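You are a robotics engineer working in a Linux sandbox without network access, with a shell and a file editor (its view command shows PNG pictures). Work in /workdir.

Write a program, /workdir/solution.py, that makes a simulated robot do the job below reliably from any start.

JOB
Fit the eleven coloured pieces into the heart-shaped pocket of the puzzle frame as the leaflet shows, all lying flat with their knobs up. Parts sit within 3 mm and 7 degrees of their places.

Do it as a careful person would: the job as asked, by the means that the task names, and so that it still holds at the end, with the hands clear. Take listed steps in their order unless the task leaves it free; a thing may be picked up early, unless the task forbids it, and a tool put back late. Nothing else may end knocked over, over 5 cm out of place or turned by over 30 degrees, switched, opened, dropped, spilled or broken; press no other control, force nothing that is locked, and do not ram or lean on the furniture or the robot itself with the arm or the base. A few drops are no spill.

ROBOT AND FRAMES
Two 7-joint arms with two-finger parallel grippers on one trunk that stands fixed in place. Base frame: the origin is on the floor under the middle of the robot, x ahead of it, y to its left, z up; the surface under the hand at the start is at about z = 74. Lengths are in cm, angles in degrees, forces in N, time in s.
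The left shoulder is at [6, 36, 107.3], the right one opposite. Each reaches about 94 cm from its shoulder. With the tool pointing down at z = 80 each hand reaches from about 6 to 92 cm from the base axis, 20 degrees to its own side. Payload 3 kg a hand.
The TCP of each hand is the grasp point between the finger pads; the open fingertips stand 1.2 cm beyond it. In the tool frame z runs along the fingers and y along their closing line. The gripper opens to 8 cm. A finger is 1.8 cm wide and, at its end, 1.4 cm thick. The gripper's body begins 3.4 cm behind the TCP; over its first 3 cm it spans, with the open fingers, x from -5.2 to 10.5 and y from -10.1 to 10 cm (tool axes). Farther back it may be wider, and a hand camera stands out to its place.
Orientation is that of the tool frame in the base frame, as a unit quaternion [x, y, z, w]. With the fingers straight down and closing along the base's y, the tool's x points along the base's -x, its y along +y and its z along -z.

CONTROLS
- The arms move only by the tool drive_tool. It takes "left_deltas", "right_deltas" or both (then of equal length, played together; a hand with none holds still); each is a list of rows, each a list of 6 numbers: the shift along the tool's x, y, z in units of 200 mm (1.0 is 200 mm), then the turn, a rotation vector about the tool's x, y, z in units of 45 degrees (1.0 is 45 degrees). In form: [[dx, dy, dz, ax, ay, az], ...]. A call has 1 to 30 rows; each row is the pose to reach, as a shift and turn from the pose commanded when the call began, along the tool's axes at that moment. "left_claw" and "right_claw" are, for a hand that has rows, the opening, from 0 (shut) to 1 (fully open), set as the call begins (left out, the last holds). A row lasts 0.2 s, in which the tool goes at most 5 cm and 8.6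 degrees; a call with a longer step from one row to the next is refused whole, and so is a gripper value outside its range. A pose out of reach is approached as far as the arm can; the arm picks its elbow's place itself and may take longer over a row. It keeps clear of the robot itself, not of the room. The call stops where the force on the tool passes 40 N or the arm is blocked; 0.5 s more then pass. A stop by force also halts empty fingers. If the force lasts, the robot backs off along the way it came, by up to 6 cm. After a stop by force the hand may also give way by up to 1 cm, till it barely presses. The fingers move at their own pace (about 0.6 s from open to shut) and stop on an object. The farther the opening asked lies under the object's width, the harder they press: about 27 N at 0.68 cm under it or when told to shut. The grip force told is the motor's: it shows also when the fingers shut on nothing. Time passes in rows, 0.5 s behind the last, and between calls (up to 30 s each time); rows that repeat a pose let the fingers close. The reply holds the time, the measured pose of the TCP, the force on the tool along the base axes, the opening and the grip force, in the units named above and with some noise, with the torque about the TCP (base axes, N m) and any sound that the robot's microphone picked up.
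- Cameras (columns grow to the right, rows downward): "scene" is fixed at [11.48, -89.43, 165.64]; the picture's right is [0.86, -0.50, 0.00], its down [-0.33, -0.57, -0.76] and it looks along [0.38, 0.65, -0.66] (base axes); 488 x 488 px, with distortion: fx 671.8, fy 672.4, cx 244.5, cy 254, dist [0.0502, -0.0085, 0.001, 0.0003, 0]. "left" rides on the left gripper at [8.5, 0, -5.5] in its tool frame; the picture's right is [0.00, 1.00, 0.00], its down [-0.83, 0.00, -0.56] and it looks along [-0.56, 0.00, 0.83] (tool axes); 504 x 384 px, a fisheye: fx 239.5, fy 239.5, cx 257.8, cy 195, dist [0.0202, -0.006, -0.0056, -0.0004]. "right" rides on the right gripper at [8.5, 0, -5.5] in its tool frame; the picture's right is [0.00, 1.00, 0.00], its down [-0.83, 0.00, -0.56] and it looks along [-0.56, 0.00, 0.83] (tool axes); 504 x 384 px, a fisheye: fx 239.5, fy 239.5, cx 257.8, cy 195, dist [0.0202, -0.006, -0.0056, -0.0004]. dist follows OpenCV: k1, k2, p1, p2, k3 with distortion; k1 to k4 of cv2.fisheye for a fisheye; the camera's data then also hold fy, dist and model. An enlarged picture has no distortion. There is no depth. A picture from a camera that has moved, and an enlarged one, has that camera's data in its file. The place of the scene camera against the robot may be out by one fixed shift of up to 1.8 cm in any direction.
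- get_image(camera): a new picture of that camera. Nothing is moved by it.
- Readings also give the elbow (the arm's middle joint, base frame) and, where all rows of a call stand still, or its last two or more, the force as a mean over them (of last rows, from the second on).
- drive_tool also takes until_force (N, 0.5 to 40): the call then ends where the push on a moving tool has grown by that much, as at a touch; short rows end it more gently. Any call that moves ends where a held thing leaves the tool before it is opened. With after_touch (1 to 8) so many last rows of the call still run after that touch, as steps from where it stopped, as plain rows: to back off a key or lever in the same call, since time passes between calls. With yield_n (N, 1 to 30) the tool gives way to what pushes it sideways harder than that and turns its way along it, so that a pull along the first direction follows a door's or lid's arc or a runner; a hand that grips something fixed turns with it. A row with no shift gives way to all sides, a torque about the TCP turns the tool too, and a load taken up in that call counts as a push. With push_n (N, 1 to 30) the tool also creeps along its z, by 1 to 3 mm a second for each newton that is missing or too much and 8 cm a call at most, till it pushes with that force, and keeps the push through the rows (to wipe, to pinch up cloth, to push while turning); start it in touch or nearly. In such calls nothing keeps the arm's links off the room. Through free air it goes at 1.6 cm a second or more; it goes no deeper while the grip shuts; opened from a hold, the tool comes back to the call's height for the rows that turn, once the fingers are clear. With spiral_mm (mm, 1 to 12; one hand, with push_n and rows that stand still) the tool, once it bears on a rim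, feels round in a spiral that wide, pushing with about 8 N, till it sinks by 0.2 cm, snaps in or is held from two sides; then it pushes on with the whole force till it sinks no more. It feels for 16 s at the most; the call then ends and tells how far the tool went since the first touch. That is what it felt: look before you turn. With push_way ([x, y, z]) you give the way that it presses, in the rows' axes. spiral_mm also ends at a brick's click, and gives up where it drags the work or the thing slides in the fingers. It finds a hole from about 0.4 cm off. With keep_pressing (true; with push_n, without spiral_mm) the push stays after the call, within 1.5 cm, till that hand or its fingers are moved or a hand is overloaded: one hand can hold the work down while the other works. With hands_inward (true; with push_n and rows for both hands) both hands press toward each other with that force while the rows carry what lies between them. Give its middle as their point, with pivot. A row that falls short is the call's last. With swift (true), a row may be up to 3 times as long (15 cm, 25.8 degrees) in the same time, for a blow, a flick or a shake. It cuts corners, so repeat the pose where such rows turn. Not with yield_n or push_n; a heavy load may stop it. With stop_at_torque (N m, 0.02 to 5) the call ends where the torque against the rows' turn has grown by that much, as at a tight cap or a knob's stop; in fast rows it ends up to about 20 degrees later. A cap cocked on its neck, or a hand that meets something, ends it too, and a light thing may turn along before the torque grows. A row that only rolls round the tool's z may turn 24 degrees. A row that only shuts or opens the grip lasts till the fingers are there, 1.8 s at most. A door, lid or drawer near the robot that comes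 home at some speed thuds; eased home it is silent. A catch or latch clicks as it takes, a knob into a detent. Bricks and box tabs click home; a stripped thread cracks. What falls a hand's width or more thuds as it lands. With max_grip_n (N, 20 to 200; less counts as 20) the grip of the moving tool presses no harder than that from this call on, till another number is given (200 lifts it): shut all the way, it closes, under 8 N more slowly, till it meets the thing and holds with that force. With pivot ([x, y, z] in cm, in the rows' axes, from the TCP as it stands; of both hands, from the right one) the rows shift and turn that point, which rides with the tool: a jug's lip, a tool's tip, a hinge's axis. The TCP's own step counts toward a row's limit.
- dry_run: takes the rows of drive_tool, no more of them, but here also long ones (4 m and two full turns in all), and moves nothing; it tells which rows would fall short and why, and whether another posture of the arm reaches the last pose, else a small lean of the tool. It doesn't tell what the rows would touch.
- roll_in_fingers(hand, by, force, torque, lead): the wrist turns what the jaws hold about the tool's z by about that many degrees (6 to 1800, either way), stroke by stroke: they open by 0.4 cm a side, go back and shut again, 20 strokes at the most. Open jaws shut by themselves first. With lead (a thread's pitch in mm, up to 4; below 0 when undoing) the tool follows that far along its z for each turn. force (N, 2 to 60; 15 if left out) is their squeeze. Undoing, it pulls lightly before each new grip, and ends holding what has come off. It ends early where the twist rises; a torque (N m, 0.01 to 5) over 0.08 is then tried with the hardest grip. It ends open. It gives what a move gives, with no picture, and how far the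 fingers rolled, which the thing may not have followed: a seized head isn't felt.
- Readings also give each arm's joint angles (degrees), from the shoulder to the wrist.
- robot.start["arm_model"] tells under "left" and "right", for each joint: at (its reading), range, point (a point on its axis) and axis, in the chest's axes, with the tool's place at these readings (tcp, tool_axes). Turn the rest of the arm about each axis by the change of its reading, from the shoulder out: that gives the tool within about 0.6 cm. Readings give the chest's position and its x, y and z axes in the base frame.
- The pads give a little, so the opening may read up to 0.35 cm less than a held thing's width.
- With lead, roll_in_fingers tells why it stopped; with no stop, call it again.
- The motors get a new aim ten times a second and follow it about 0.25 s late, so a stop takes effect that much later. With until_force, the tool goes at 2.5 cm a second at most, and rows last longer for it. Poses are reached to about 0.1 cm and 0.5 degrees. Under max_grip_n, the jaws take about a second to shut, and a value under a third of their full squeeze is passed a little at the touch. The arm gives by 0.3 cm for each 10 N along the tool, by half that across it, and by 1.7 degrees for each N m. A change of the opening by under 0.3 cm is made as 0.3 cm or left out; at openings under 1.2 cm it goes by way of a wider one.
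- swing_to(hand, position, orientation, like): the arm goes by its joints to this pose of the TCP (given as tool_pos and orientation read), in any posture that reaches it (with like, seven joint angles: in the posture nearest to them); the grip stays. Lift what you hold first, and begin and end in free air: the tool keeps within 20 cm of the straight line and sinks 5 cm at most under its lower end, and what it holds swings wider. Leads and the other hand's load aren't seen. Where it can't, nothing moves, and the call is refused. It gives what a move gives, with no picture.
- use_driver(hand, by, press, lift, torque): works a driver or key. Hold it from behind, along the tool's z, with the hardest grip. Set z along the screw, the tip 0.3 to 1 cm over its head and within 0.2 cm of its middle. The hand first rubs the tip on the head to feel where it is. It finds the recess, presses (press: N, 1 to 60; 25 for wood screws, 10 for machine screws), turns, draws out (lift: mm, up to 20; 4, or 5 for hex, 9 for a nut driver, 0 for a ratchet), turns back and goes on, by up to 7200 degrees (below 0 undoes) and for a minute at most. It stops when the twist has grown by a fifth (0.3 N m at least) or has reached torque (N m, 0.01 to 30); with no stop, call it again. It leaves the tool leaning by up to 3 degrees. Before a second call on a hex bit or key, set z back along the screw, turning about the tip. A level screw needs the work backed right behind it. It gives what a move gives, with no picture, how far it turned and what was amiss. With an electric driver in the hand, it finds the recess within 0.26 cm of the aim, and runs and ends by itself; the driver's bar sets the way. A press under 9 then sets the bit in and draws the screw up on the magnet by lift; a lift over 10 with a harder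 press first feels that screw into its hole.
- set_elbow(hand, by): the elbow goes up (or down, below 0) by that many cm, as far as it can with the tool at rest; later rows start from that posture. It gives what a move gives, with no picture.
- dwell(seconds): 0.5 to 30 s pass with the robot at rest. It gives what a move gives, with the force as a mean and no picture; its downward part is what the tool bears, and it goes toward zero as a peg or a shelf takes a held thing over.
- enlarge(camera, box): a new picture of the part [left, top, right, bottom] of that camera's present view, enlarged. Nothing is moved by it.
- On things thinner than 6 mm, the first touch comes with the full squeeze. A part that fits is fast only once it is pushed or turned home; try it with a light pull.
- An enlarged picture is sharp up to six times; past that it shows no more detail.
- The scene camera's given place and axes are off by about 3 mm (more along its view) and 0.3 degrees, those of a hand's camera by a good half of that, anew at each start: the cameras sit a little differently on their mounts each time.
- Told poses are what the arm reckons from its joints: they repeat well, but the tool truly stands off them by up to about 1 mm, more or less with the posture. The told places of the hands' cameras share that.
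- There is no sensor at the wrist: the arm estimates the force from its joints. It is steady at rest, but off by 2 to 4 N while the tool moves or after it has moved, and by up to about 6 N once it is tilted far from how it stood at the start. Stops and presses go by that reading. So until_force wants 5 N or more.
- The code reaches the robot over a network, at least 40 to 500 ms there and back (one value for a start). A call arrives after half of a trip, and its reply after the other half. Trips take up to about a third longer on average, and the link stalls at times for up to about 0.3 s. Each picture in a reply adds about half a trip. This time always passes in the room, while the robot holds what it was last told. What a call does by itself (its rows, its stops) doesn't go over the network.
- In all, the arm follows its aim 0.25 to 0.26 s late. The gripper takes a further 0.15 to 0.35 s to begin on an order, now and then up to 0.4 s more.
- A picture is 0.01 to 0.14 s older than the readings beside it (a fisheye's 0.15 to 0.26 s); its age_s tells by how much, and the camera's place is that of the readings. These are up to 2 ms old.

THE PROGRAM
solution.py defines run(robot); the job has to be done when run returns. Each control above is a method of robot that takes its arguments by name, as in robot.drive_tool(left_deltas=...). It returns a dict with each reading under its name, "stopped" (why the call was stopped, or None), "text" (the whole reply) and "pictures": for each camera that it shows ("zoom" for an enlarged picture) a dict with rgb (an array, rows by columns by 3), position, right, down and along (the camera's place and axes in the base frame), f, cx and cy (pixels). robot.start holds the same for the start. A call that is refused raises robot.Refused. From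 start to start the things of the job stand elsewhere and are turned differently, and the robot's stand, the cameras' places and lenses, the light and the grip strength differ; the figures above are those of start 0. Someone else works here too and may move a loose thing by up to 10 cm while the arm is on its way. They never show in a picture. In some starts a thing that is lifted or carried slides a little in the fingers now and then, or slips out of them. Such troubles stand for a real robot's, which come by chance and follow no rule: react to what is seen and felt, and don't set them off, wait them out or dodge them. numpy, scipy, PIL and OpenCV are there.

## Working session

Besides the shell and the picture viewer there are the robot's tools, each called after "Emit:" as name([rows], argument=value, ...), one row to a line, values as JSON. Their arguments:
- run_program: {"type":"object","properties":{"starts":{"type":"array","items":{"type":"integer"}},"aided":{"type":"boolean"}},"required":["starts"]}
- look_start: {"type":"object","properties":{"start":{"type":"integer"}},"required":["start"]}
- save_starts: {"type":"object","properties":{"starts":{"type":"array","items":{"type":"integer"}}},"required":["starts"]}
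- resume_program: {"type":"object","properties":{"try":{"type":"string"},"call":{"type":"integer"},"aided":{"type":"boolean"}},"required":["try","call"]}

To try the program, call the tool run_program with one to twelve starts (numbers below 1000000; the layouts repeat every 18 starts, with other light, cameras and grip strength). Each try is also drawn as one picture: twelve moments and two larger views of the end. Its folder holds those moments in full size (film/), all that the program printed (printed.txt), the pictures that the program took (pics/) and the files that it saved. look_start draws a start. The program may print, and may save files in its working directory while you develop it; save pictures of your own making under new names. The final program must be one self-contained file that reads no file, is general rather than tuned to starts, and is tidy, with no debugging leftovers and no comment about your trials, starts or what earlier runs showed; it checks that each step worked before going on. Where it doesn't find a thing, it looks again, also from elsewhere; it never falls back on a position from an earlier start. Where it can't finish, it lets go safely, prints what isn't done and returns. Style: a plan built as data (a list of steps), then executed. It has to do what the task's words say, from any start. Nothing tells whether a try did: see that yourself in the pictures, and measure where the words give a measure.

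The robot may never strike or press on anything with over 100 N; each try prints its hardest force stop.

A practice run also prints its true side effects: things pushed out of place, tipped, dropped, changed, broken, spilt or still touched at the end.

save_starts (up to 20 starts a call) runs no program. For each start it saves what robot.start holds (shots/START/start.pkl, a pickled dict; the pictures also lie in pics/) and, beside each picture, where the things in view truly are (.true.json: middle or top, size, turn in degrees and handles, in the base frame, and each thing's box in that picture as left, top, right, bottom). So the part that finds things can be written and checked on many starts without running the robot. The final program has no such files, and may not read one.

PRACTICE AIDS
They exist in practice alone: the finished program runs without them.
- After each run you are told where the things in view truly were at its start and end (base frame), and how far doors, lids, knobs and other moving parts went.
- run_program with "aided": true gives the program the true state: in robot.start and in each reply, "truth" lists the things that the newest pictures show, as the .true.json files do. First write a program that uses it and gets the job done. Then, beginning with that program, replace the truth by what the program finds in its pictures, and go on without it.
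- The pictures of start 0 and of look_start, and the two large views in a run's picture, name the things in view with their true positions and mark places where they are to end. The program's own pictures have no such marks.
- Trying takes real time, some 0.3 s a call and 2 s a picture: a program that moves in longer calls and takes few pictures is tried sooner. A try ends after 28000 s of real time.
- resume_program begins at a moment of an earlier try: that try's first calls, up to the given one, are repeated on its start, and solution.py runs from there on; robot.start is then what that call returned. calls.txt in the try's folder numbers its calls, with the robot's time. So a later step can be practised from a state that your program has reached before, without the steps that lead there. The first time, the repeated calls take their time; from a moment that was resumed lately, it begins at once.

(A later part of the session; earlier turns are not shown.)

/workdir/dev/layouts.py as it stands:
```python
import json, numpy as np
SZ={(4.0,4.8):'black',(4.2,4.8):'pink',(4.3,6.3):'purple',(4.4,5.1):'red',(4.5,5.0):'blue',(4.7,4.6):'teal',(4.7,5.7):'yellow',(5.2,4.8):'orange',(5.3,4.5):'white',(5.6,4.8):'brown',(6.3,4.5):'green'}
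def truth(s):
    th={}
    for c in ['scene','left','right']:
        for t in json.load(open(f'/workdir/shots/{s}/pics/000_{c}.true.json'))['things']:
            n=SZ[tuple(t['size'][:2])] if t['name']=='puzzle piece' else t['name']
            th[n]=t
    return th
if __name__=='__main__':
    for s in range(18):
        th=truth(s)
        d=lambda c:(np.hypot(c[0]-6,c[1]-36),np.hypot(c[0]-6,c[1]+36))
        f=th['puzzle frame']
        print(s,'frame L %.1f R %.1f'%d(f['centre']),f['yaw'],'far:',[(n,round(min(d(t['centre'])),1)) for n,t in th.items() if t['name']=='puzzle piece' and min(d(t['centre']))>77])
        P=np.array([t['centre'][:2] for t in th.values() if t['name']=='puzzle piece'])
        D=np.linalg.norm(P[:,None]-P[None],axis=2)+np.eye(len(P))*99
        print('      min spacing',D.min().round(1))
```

View /workdir/start0/pics/000_scene.png

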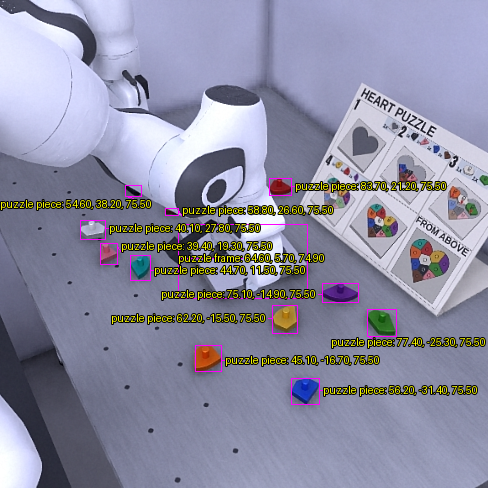

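```bash
cd /workdir/dev; cat ex7.py; cat col.py; cat tile.py; ls ../runs/008_start1 ../runs/009_start23 ../runs/009_start23/pics; python3 -c "
import pickle,numpy as np
np.set_printoptions(suppress=True,precision=3,linewidth=200)
d=pickle.load(open('pieces.pkl','rb'))
print(d['q']['J']);print(d['q']['g'],d['q']['h']);print(d['HEART'])
for n in d['M']: print(n,d['K'][n],len(d['M'][n]))
L=pickle.load(open('../runs/008_start1/log.pkl','rb'))
print([(e['tag'],e['hand']) for e in L]); print(L[0]['read'].keys()); print({k:v for k,v in L[0]['pic'].items() if k!='rgb'})
S=pickle.load(open('../shots/1/start.pkl','rb')); print({k:v for k,v in S['pictures']['left'].items() if k!='rgb'}); print(S['arm_model'])
"
```

```text
def run(robot):
    g=Rig(robot)
    def both(pl,pr,Rl,Rr):
        rows={}
        n=int(max(np.linalg.norm(np.array(p)-g.cmd[h][0]) for h,p in (('left',pl),('right',pr)))/4)+4
        for h,p,R in (('left',pl,Rl),('right',pr,Rr)):
            p0,R0=g.cmd[h]; d=np.r_[R0.T@(p-p0)/20,Rot.from_matrix(R0.T@R).as_rotvec(degrees=True)/45]
            rows[h+'_deltas']=[(d*min(1,(i+1)/n)).tolist() for i in range(n+1)]; g.cmd[h]=(np.array(p,float),R)
        g.last=robot.drive_tool(**rows)
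    try:
        for x,y,z,t in ((46,22,110,0),(68,24,104,0)):
            both([x,y,z],[x,-y,z],tool_rot(0,t),tool_rot(0,t))
            for h in ('left','right'):
                r=robot.get_image(camera=h); g.last['truth']=r['truth']; g.keep(h,r['pictures'][h],'survey')
        sc=robot.start['pictures']['scene']
        if abs(sc['position'][1]+105)<4:
            P=np.array([60,-25,92.]); v=P-sc['position']; v/=np.linalg.norm(v)
            z=np.array([0,0,-1.]); z-=v*(z@v); z/=np.linalg.norm(z)
            for R,claw in ((np.stack([np.cross(v,z),v,z],1),1),(np.stack([v,np.cross(z,v),z],1),.28)):
                g.line('right',P,R,claw=claw,hold=1)
                c=project(sc,P-z*12)[0]
                r=robot.enlarge(camera='scene',box=[int(c[0]-110),int(c[1]-110),int(c[0]+110),int(c[1]+110)]); g.keep('right',r['pictures']['zoom'],'hand')
    finally:
        g.save()
from meas import *
import glob
np.set_printoptions(suppress=True,linewidth=170,precision=2)
C={}; tiles=[]
for f in sorted(glob.glob('/workdir/runs/009*/log.pkl')):
    L=pickle.load(open(f,'rb')); T={}
    for e in L: T.update(named(e['read']['truth']))
    for k,e in enumerate(L):
        pic=e['pic']; S=4
        X,Y=np.meshgrid(np.arange(25,120,1/S),np.arange(-75,75,1/S),indexing='ij')
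        uv=project(pic,np.c_[X.ravel(),Y.ravel(),np.full(X.size,74.6)]).reshape(X.shape+(2,)).astype(np.float32)
        im=cv2.remap(pic['rgb'],uv[...,0],uv[...,1],cv2.INTER_LINEAR)
        if k==2 or (k==0 and 0): tiles.append(im[::-1,::-1])
        for n,t in T.items():
            if t['name']!='puzzle piece': continue
            c=np.array(t['centre'][:2]); d=np.hypot(X-c[0],Y-c[1])
            u=project(pic,np.r_[c,75])[0]
            if not(15<u[1]<245 and np.hypot(u[0]-258,u[1]-195)<235): continue
            a=np.median(im[d<1.5],0); b=np.median(im[(d>4.5)&(d<8)],0)
            C.setdefault(n,[]).append(a/b)
    pic=L[3]['pic']
    t=T['leaflet']; c=np.r_[t['centre'][:2],74]; R=R2(t['yaw'])
for n,v in C.items():
    v=np.array(v); ch=v/v.mean(1,keepdims=True); print('%-7s'%n,len(v),np.median(v,0),'chroma',np.median(ch,0),ch.std(0),'lum',np.percentile(v.mean(1),[0,50,100]))
cv2.imwrite('t.png',np.vstack([np.hstack(tiles[i:i+3]+[tiles[0]*0]*(3-len(tiles[i:i+3]))) for i in (0,3,6)])[...,::-1])
# pocket depth from the rim close-ups
L=[e for e in pickle.load(open('/workdir/runs/005_start1/log.pkl','rb')) if e['tag']=='rim']
for k,top,bot in ((0,(244,362),(244,311)),(5,(243,264),(243,217))):
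    pic=L[k]['pic']; P=back(pic,np.array([top],float),75.96)[0]
    zs=np.arange(74.5,75.9,.01); uv=project(pic,np.c_[np.tile(P[:2],(len(zs),1)),zs]); print('depth',75.96-zs[np.abs(uv[:,1]-bot[1]).argmin()])
# leaflet lean from its drawn rectangle
pic=[e for e in pickle.load(open('/workdir/runs/005_start1/log.pkl','rb')) if e['tag']=='leaf'][1]['pic']
uv=np.array([[88.5,95.5],[412,88.5],[421.5,394.5],[89.5,399.5]]); rect=np.array([[10.6,-9.9,0],[-10.6,-9.9,0],[-10.6,9.9,0],[10.6,9.9,0]])
_,rv,tv=cv2.solvePnP(rect,uv,np.array([[pic['f'],0,pic['cx']],[0,pic['f'],pic['cy']],[0,0,1]]),None)
print('leaflet up axis',np.stack([pic['right'],pic['down'],pic['along']],1)@cv2.Rodrigues(rv)[0][:,1], 'foot',back(pic,np.array([[30,63.],[500,52]]),74.05))
import sys, cv2, numpy as np
out=sys.argv[1]; n=int(sys.argv[2]); ims=[cv2.imread(f) for f in sys.argv[3:]]
h=max(i.shape[0] for i in ims); w=max(i.shape[1] for i in ims)
ims=[cv2.copyMakeBorder(i,0,h-i.shape[0],0,w-i.shape[1],cv2.BORDER_CONSTANT) for i in ims]
while len(ims)%n: ims.append(np.zeros_like(ims[0]))
cv2.imwrite(out,np.vstack([np.hstack(ims[i:i+n]) for i in range(0,len(ims),n)]))
../runs/008_start1:
calls.txt
film
film.png
log.pkl
pics
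printed.txt
solution.py

../runs/009_start23:
calls.txt
film
film.png
log.pkl
pics
printed.txt
solution.py

../runs/009_start23/pics:
000_left.json
000_left.png
000_right.json
000_right.png
000_scene.json
000_scene.png
002_left.json
002_left.png
003_right.json
003_right.png
006_left.json
006_left.png
007_right.json
007_right.png
[[-3.834  8.093]
 [-4.462  3.823]
 [-8.596  3.441]
 [-3.459  2.891]
 [-0.008  4.037]
 [-0.001  5.817]
 [ 1.91   2.322]
 [ 4.236  3.779]
 [ 4.817  8.029]
 [ 8.164  1.595]
 [ 6.318 -0.796]
 [ 2.462 -0.024]
 [ 1.805  0.889]
 [-1.548 -0.583]
 [-3.37   0.803]
 [-6.048 -1.036]
 [-3.057 -4.294]
 [-1.557 -2.828]
 [ 2.017 -3.948]
 [ 2.597 -4.852]]
[0.048 0.082] [74.102  1.122  2.879  0.65 ]
[[ 0.    -7.761]
 [ 7.459  0.376]
 [ 8.135  1.357]
 [ 8.539  2.477]
 [ 8.645  3.663]
 [ 8.446  4.837]
 [ 7.955  5.922]
 [ 7.204  6.846]
 [ 6.243  7.549]
 [ 5.135  7.985]
 [ 3.952  8.124]
 [ 2.773  7.957]
 [ 1.674  7.497]
 [ 0.73   6.772]
 [-0.     5.831]
 [-0.73   6.772]
 [-1.674  7.497]
 [-2.773  7.957]
 [-3.952  8.124]
 [-5.135  7.985]
 [-6.243  7.549]
 [-7.204  6.846]
 [-7.955  5.922]
 [-8.446  4.837]
 [-8.645  3.663]
 [-8.539  2.477]
 [-8.135  1.357]
 [-7.459  0.376]]
teal [-6.046  5.565] 8
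red [-2.362  5.39 ] 8
yellow [2.439 5.38 ] 9
purple [6.429 4.791] 9
orange [-5.861  1.77 ] 8
white [-0.854  1.768] 6
green [4.753 1.347] 8
blue [-3.409 -1.604] 5
black [ 0.578 -1.549] 5
pink [ 3.61  -2.026] 4
brown [-0.217 -4.954] 5
[('hand', 'right'), ('handf', 'right'), ('hand', 'right'), ('handf', 'right'), ('hand', 'right'), ('handf', 'right'), ('green hover', 'right'), ('green down', 'right'), ('green shut', 'right'), ('green up', 'right'), ('green moved', 'right'), ('green after', 'right'), ('orange hover', 'right'), ('orange down', 'right'), ('orange shut', 'right'), ('orange up', 'right'), ('orange moved', 'right'), ('orange after', 'right'), ('yellow hover', 'right'), ('yellow down', 'right'), ('yellow shut', 'right'), ('yellow up', 'right'), ('yellow moved', 'right'), ('yellow after', 'right')]
dict_keys(['stopped', 'clock', 'left_tool_pos', 'left_orientation', 'left_ft_force', 'left_wrist_torque', 'left_grip_width', 'left_grasp_force', 'left_joint angles', 'left_elbow', 'right_tool_pos', 'right_orientation', 'right_ft_force', 'right_wrist_torque', 'right_grip_width', 'right_grasp_force', 'right_joint angles', 'right_elbow', "left joints allow a turn about the tool's z of", 'chest position', 'chest axes', 'truth'])
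{'position': array([ 43.95, -30.02,  98.89]), 'right': array([-1.   ,  0.002,  0.   ]), 'down': array([0.001, 0.273, 0.962]), 'along': array([ 0.002,  0.962, -0.273]), 'f': 485.4, 'cx': 245.5, 'cy': 398.7, 'age_s': 0.236}
{'position': array([ 52.39,  22.29, 103.81]), 'right': array([-0.002,  1.   , -0.001]), 'down': array([0.827, 0.002, 0.563]), 'along': array([ 0.563,  0.001, -0.827]), 'f': 239.5, 'cx': 257.8, 'cy': 195.0, 'fy': 239.5, 'dist': array([ 0.02 , -0.006, -0.006, -0.   ]), 'model': 'fisheye', 'age_s': 0.23}
{'left': {'at': [9.16, 8.78, 4.96, 121.04, -0.96, 50.15, 14.71], 'range': [[-164.0, 164.0], [-99.0, 99.0], [-164.0, 164.0], [6.0, 174.0], [-164.0, 164.0], [-33.0, 179.0], [-209.0, 119.0]], 'point': [[6.0, 36.0, 0.0], [6.0, 36.0, 0.0], [10.76, 35.23, 31.23], [18.67, 33.24, 29.97], [52.36, 24.55, 11.74], [52.36, 24.55, 11.74], [60.88, 22.31, 1.05]], 'axis': [[0.0, 0.0, -1.0], [0.1591, 0.9873, 0.0], [-0.1508, 0.0243, -0.9883], [0.2429, 0.97, -0.0132], [-0.7433, 0.1949, 0.6399], [0.2533, 0.9674, -0.0003], [-0.001, 0.0006, 1.0]], 'slides': [False, False, False, False, False, False, False], 'tcp': [60.89, 22.31, -8.95], 'tool_axes': [[-1.0, -0.0006, -0.001], [-0.0006, 1.0, -0.0006], [0.001, -0.0006, -1.0]]}, 'right': {'at': [10.82, -16.38, 7.85, 142.1, 2.73, 54.2, 16.77], 'range': [[-164.0, 164.0], [-99.0, 99.0], [-164.0, 164.0], [6.0, 174.0], [-164.0, 164.0], [-33.0, 179.0], [-209.0, 119.0]], 'point': [[6.0, -36.0, 0.0], [6.0, -36.0, 0.0], [-2.76, -37.67, 30.32], [4.74, -35.09, 32.62], [39.05, -24.36, 16.82], [39.05, -24.36, 16.82], [47.47, -21.82, 6.12]], 'axis': [[0.0, 0.0, 1.0], [-0.1877, 0.9822, 0.0], [-0.2771, -0.0529, 0.9594], [-0.3146, 0.9485, -0.0385], [0.7763, 0.2337, -0.5855], [-0.2882, 0.9576, 0.0001], [-0.0006, -0.0001, -1.0]], 'slides': [False, False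, False, False, False, False, False], 'tcp': [47.47, -21.82, -3.88], 'tool_axes': [[-1.0, 0.0003, 0.0006], [0.0003, 1.0, -0.0001], [-0.0006, -0.0001, -1.0]]}}
```

```bash
cd /workdir/dev; python3 -c "
import pickle,numpy as np,cv2
L=pickle.load(open('../runs/008_start1/log.pkl','rb'))
ims=[e['pic']['rgb'] for e in L if e['tag'].split()[-1] in('hover','up','after')]
cv2.imwrite('t.png',np.vstack([np.hstack(ims[i:i+3]) for i in (0,3,6)])[...,::-1])
L=pickle.load(open('../runs/009_start23/log.pkl','rb'))
ims=[e['pic']['rgb'] for e in L]
cv2.imwrite('t2.png',np.vstack([np.hstack(ims[i:i+2]) for i in (0,2)])[...,::-1])
"; cat ex6.py
```

```text
def run(robot):
    g=Rig(robot); t0=time.time(); h='right'
    def rep(s):
        p,R=g.pose(h); print(s,p,'F',g.last[h+'_ft_force'],'w',g.last[h+'_grip_width'],g.last[h+'_grasp_force'],'t',g.last['clock'],g.last[h+'_joint angles'])
    try:
        # the left hand seen from the right camera
        g.line('right',[44,-20,100],tool_rot(90,-40))
        for yaw in (0,-90,-180):
            g.line('left',[50,14,96],tool_rot(yaw))
            g.keep(h,robot.enlarge(camera=h,box=[160,40,360,240])['pictures']['zoom'],'hand')
            g.shot(h,'handf')
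        g.line('left',[38,40,104],tool_rot(0))
        for n,xy,yaw,tilt in (('green',(62.275,-23.568),0,0),('orange',(57.49,-39.593),0,0),('yellow',(76.135,-22.76),180,30)):
            R=tool_rot(yaw,tilt); dz=1.2*np.cos(np.radians(tilt))+.9*np.sin(np.radians(tilt))
            P=np.r_[xy,75.25+.25+dz]
            g.line(h,P+[0,0,8],tool_rot(yaw/2,tilt/2)); g.line(h,P+[0,0,3],R,claw=.4); g.zoom(h,np.r_[xy,75.2],4.5,n+' hover')
            g.line(h,P,R,step=1,hold=1); rep('down'); g.zoom(h,np.r_[xy,75.2],4.5,n+' down')
            g.line(h,P,R,claw=0); rep('shut'); g.zoom(h,np.r_[xy,75.2],4.5,n+' shut')
            g.line(h,P+[0,0,4],R,step=1); rep('up'); g.zoom(h,np.r_[xy,79.2],4.5,n+' up')
            g.line(h,P+[-5,0,4],tool_rot(yaw-60,tilt));g.line(h,P+[0,0,4],R); rep('up'); g.zoom(h,np.r_[xy,79.2],4.5,n+' moved')
            g.line(h,P+[0,0,.3],R,step=1)
            for k in range(6):
                g.line(h,P+[0,0,.2-.1*k],R); rep('  lower')
            g.line(h,P+[0,0,-.1],R); g.line(h,P+[0,0,-.1],R,claw=.3); rep('open')
            g.line(h,P+[0,0,3],R); g.zoom(h,np.r_[xy,75.2],4.5,n+' after')
    finally:
        g.save(); print(time.time()-t0)
```

View /workdir/dev/t.png

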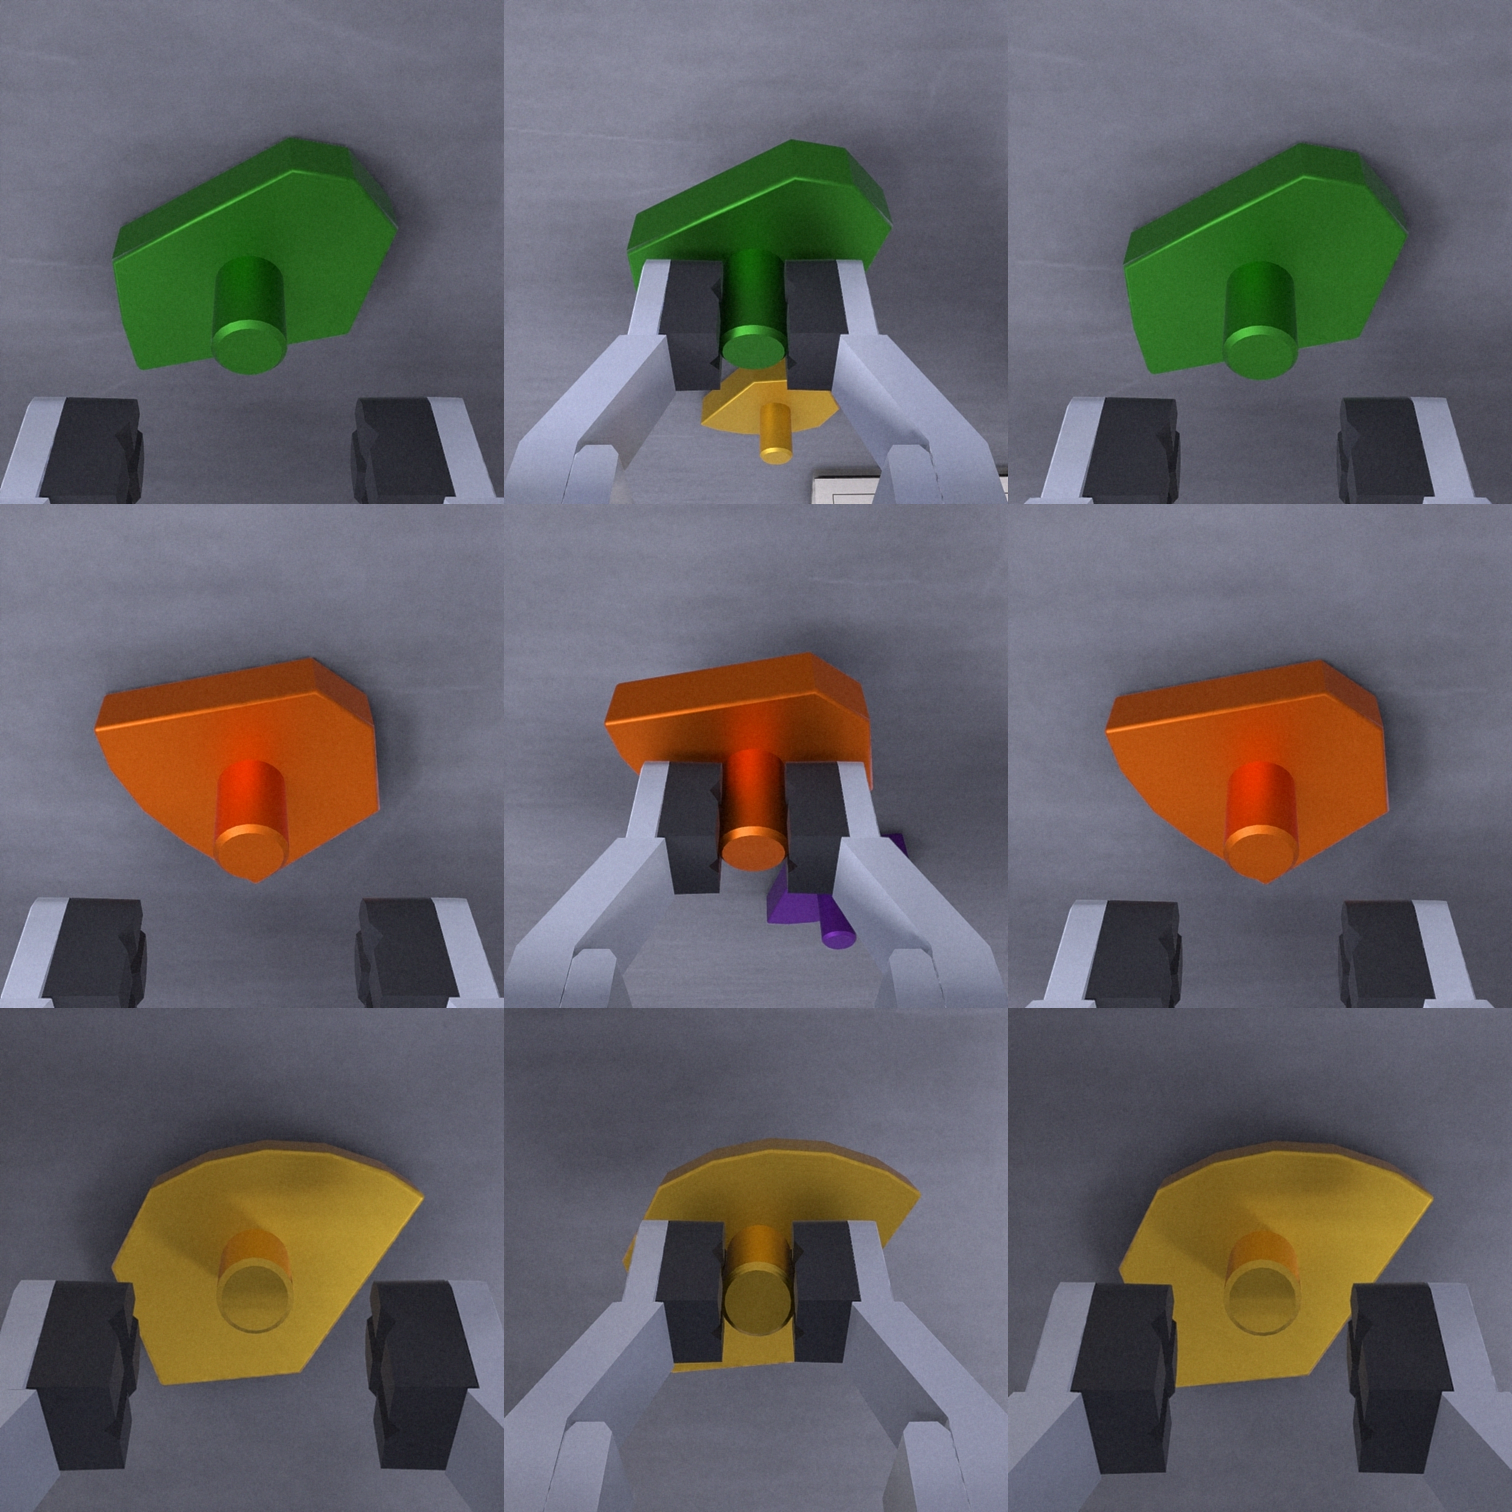

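View /workdir/dev/t2.png

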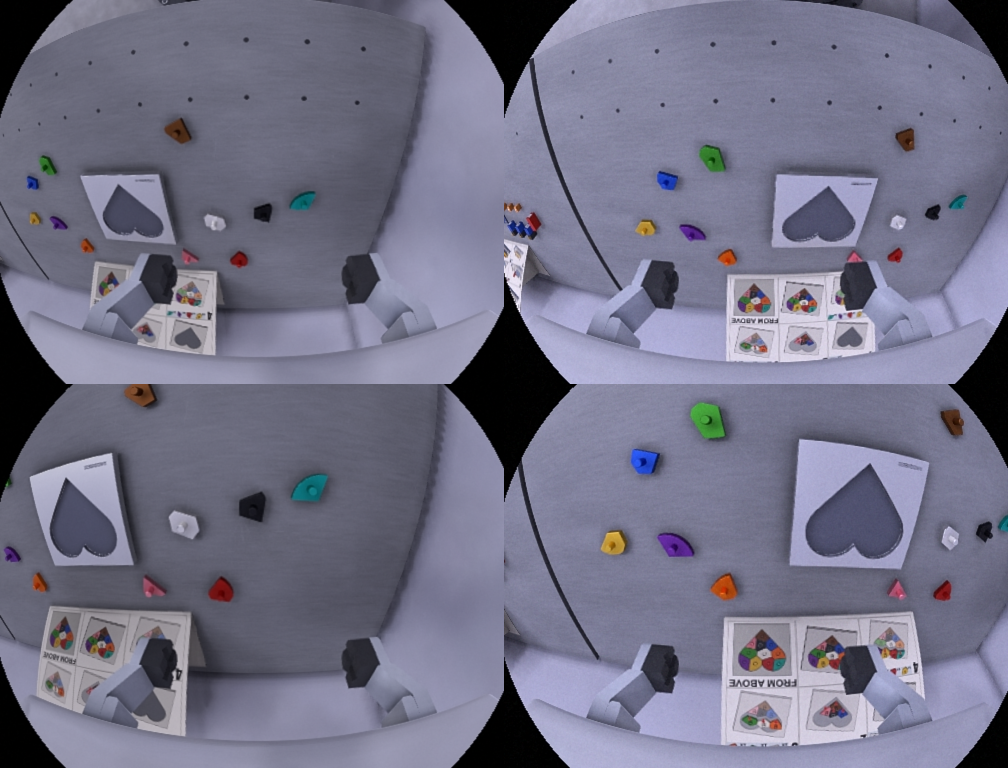

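```bash
cd /workdir/dev; cat > q1.py <<'EOF'
import pickle,numpy as np
from scipy.spatial.transform import Rotation as Rot
from layouts import truth
np.set_printoptions(suppress=True,precision=3,linewidth=200)
for s in range(0,18):
    S=pickle.load(open(f'../shots/{s}/start.pkl','rb')); o=[]
    for h in ('left','right'):
        p=S['pictures'][h]; R=Rot.from_quat(S[h+'_orientation']).as_matrix()
        o+=[(R.T@(p['position']-S[h+'_tool_pos'])).round(2),(R.T@p['along']).round(2),p['f'],p['rgb'].shape[:2]]
    T=truth(s)
    print(s,np.round(S['left_tool_pos']),np.round(S['right_tool_pos']),S['chest position'],*o[:4],o[6],{t['centre'][2] for t in T.values()})
d=pickle.load(open('pieces.pkl','rb'))
for n in 'brown blue black pink orange white green purple teal yellow red'.split():
    print(n,tuple(d['K'][n].round(3).tolist()),[tuple(v) for v in d['M'][n].round(3).tolist()])
print(S['pictures']['left']['dist'].tolist())
L=pickle.load(open('../runs/004_start1/log.pkl','rb'))
for e in L[:12]: print(e['tag'],e['hand'],e['read'][e['hand']+'_tool_pos'],e['pic']['f'],e['pic']['cx'],e['pic']['cy'])
EOF
python3 q1.py; head -30 ../runs/004_start1/calls.txt | cut -c1-150; cat ../runs/008_start1/printed.txt | head -14
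```

```text
0 [ 49.  25. 100.] [ 49. -21.  99.] [-0.0, 0.03, 107.3] [ 8.48 -0.02 -5.46] [-0.56  0.    0.83] 239.5 (384, 504) 239.5 {74.9, 75.5}
1 [61. 22. 98.] [ 47. -22. 103.] [0.01, 0.0, 107.29] [ 8.49 -0.02 -5.5 ] [-0.56 -0.    0.83] 239.5 (384, 504) 239.5 {74.9, 75.5, 87.3}
2 [ 47.  29. 103.] [ 60. -18.  98.] [0.01, -0.01, 107.31] [ 8.54  0.06 -5.48] [-0.56 -0.    0.83] 239.5 (384, 504) 239.5 {74.9, 75.5}
3 [ 57.  29. 102.] [ 64. -23. 102.] [-0.0, -0.01, 107.3] [ 8.46  0.02 -5.48] [-0.56  0.    0.83] 239.5 (384, 504) 239.5 {74.9, 75.5, 87.3}
4 [ 53.  20. 104.] [ 56. -30. 108.] [-0.0, 0.01, 107.31] [ 8.52 -0.04 -5.45] [-0.56 -0.    0.83] 239.5 (384, 504) 239.5 {74.9, 75.5}
5 [ 54.  17. 100.] [ 63. -22. 105.] [0.02, 0.01, 107.31] [ 8.54  0.02 -5.44] [-0.56  0.    0.83] 239.5 (384, 504) 239.5 {74.9, 75.5}
6 [ 65.  27. 100.] [ 59. -25. 105.] [0.01, -0.02, 107.31] [ 8.56 -0.02 -5.48] [-0.56  0.    0.83] 239.5 (384, 504) 239.5 {74.9, 75.5}
7 [ 44.  31. 101.] [ 48.  -8. 103.] [-0.0, 0.03, 107.28] [ 8.49 -0.06 -5.45] [-0.56  0.    0.83] 239.5 (384, 504) 239.5 {74.9, 75.5}
8 [ 52.  25. 103.] [ 62. -21. 100.] [-0.0, 0.01, 107.31] [ 8.51  0.04 -5.47] [-0.56 -0.    0.83] 239.5 (384, 504) 239.5 {74.9, 75.5, 87.3}
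9 [ 53.  32. 109.] [ 51. -13.  99.] [0.01, -0.01, 107.3] [ 8.52  0.   -5.43] [-0.56  0.    0.83] 239.5 (384, 504) 239.5 {74.9, 75.5}
10 [ 67.  17. 103.] [ 62. -25. 109.] [-0.01, -0.01, 107.3] [ 8.47  0.01 -5.48] [-0.56 -0.    0.83] 239.5 (384, 504) 239.5 {74.9, 75.5, 87.3}
11 [ 55.  24. 100.] [ 53. -20. 108.] [0.0, -0.01, 107.31] [ 8.54 -0.04 -5.47] [-0.56 -0.    0.83] 239.5 (384, 504) 239.5 {74.9, 75.5}
12 [ 63.  20. 106.] [ 59. -32. 107.] [-0.0, 0.0, 107.3] [ 8.55  0.02 -5.46] [-0.56  0.    0.83] 239.5 (384, 504) 239.5 {74.9, 75.5}
13 [ 46.  23. 102.] [ 50. -21. 107.] [0.0, -0.01, 107.29] [ 8.55  0.   -5.46] [-0.56  0.    0.83] 239.5 (384, 504) 239.5 {74.9, 75.5}
14 [ 54.  16. 108.] [ 48. -24. 101.] [-0.01, 0.01, 107.3] [ 8.47  0.03 -5.5 ] [-0.56 -0.    0.83] 239.5 (384, 504) 239.5 {74.9, 75.5}
15 [66. 16. 99.] [ 58. -28. 101.] [-0.01, 0.03, 107.3] [ 8.47 -0.02 -5.44] [-0.56 -0.    0.83] 239.5 (384, 504) 239.5 {74.9, 75.5, 87.3}
16 [67. 17. 99.] [ 58. -34. 105.] [0.02, -0.0, 107.3] [ 8.48 -0.01 -5.45] [-0.56 -0.    0.83] 239.5 (384, 504) 239.5 {74.9, 75.5, 87.3}
17 [ 56.  13. 101.] [ 42. -32. 100.] [-0.0, 0.02, 107.3] [ 8.5   0.02 -5.46] [-0.56  0.    0.83] 239.5 (384, 504) 239.5 {74.9, 75.5}
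brown (-0.217, -4.954) [(2.764, 0.092), (2.204, 0.965), (-1.327, 2.072), (-2.812, 0.62), (0.217, -2.685)]
blue (-3.409, -1.604) [(0.315, -2.66), (1.804, -1.204), (1.813, 0.998), (0.037, 2.348), (-2.61, 0.53)]
black (0.578, -1.549) [(-2.078, 0.935), (-2.087, -1.244), (1.399, -2.337), (1.835, 1.512), (1.211, 2.378)]
pink (3.61, -2.026) [(2.633, 1.196), (-1.106, 1.944), (-1.543, -1.911), (-0.997, -2.763)]
orange (-5.861, 1.77) [(-0.223, -2.773), (2.442, -0.943), (2.355, 1.1), (1.382, 2.004), (-2.678, 1.628), (-2.597, 0.725), (-2.2, -0.375), (-1.534, -1.342)]
white (-0.854, 1.768) [(-2.556, 1.089), (-2.469, -0.941), (-0.687, -2.296), (2.613, -0.847), (2.715, 0.534), (0.835, 2.215)]
green (4.753, 1.347) [(3.369, 0.216), (-0.516, 2.376), (-2.797, 0.947), (-2.9, -0.444), (-2.264, -1.328), (1.565, -2.094), (2.641, -0.919), (3.308, 0.048)]
purple (6.429, 4.791) [(-1.568, 3.212), (-2.142, -0.987), (1.725, -3.137), (2.029, -2.296), (2.133, -1.132), (1.937, 0.022), (1.455, 1.087), (0.718, 1.995), (-0.227, 2.685)]
teal (-6.046, 5.565) [(-2.545, -2.076), (1.542, -1.698), (2.157, 2.483), (0.932, 2.339), (-0.157, 1.911), (-1.101, 1.221), (-1.839, 0.313), (-2.321, -0.752)]
yellow (2.439, 5.38) [(-2.393, 0.376), (-2.399, -1.321), (-0.524, -2.998), (1.753, -1.573), (2.319, 2.566), (1.514, 2.661), (0.355, 2.498), (-0.723, 2.045), (-1.651, 1.334)]
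red (-2.362, 5.39) [(-1.435, 2.628), (-2.049, -1.549), (-1.085, -2.445), (2.306, -1.319), (2.313, 0.37), (1.574, 1.323), (0.646, 2.035), (-0.433, 2.487)]
[0.0202, -0.006, -0.0056, -0.0004]
frame right [60.51, -0.31, 91.89] 372.6 251.3 319.2
frame right [68.25, -0.35, 90.97] 364.5 251.3 268.6
frame right [63.59, 4.99, 91.89] 361.4 251.3 324.0
frame right [65.43, -0.23, 96.92] 471.2 254.0 280.9
frame right [65.46, -2.42, 90.88] 340.5 250.1 313.9
frame right [69.24, -4.69, 90.15] 326.4 252.5 327.2
frame right [66.48, -0.3, 91.14] 355.6 252.6 288.3
frame right [66.69, 2.71, 88.81] 329.9 257.3 267.1
frame right [64.02, -0.36, 86.9] 237.1 248.9 338.2
yellow right [75.28, -16.42, 84.74] 1081.8 630.3 88.6
yellow right [75.19, -24.12, 84.66] 1076.9 250.9 285.3
yellow right [75.17, -21.23, 84.62] 1078.1 255.8 280.7
1 2.5 s drive_tool
2 5.1 s drive_tool
3 5.4 s enlarge
4 7.7 s drive_tool
5 8.0 s enlarge
6 11.0 s drive_tool
7 11.3 s enlarge
8 14.3 s drive_tool
9 14.6 s enlarge
10 17.6 s drive_tool
11 17.9 s enlarge
12 20.9 s drive_tool
13 21.2 s enlarge
14 24.0 s drive_tool
15 24.3 s enlarge
16 27.7 s drive_tool
17 28.1 s enlarge
18 31.8 s drive_tool
19 32.2 s enlarge
20 34.7 s drive_tool
21 35.0 s enlarge
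22 38.1 s drive_tool
23 38.4 s enlarge
24 43.0 s drive_tool
25 43.3 s enlarge
26 46.5 s drive_tool
27 46.8 s enlarge
28 50.0 s drive_tool
29 50.3 s enlarge
30 54.9 s drive_tool
down [ 62.19 -23.57  76.72] F [0.1, 1.2, -1.6] w 3.18 0.1 t 27.5 [43.3, 40.2, -28.9, 117.6, 36.5, 31.5, -11.7]
shut [ 62.2  -23.58  76.73] F [0.2, 1.0, -1.5] w 1.22 34.9 t 29.5 [43.3, 40.2, -28.9, 117.6, 36.5, 31.5, -11.7]
up [ 62.27 -23.59  80.7 ] F [-1.5, 1.7, -1.9] w 1.22 35.3 t 31.6 [47.1, 35.6, -33.6, 119.1, 33.8, 35.2, -10.0]
up [ 62.26 -23.56  80.7 ] F [-0.5, 0.8, -0.1] w 1.22 35.3 t 36.9 [46.4, 35.3, -32.9, 119.4, 34.2, 34.6, -10.2]
  lower [ 62.25 -23.58  76.91] F [1.0, 1.0, -0.4] w 1.22 35.8 t 40.0 [43.5, 40.0, -29.2, 117.6, 36.9, 31.7, -12.2]
  lower [ 62.25 -23.57  76.79] F [1.1, 1.5, -1.9] w 1.22 34.8 t 41.1 [43.4, 40.1, -29.0, 117.5, 37.0, 31.6, -12.3]
  lower [ 62.26 -23.57  76.69] F [0.7, 1.4, -1.2] w 1.22 35.3 t 42.1 [43.3, 40.2, -29.0, 117.5, 37.0, 31.5, -12.3]
  lower [ 62.26 -23.58  76.69] F [0.1, 1.1, 1.3] w 1.22 35.2 t 43.1 [43.3, 40.3, -29.0, 117.4, 37.0, 31.6, -12.2]
  lower [ 62.26 -23.57  76.69] F [-0.7, 0.9, 3.5] w 1.22 35.0 t 44.1 [43.3, 40.3, -29.0, 117.4, 37.0, 31.5, -12.2]
  lower [ 62.27 -23.57  76.69] F [-1.6, 0.7, 6.0] w 1.22 35.1 t 45.2 [43.3, 40.3, -29.0, 117.4, 37.0, 31.5, -12.2]
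open [ 62.29 -23.57  76.61] F [0.2, 1.4, 0.1] w 2.41 0.1 t 47.6 [43.2, 40.4, -28.9, 117.4, 37.0, 31.4, -12.3]
down [ 57.45 -39.59  76.71] F [-1.3, 2.0, 0.5] w 3.22 0.0 t 54.3 [30.8, 34.3, -30.0, 129.5, 40.8, 25.7, -32.6]
shut [ 57.44 -39.58  76.72] F [-1.3, 2.1, 0.5] w 1.22 34.8 t 56.2 [30.7, 34.3, -30.0, 129.5, 40.8, 25.7, -32.6]
up [ 57.41 -39.64  80.7 ] F [-0.4, 1.3, -1.6] w 1.22 35.4 t 58.3 [34.7, 28.6, -35.2, 131.7, 35.0, 28.9, -28.5]
```

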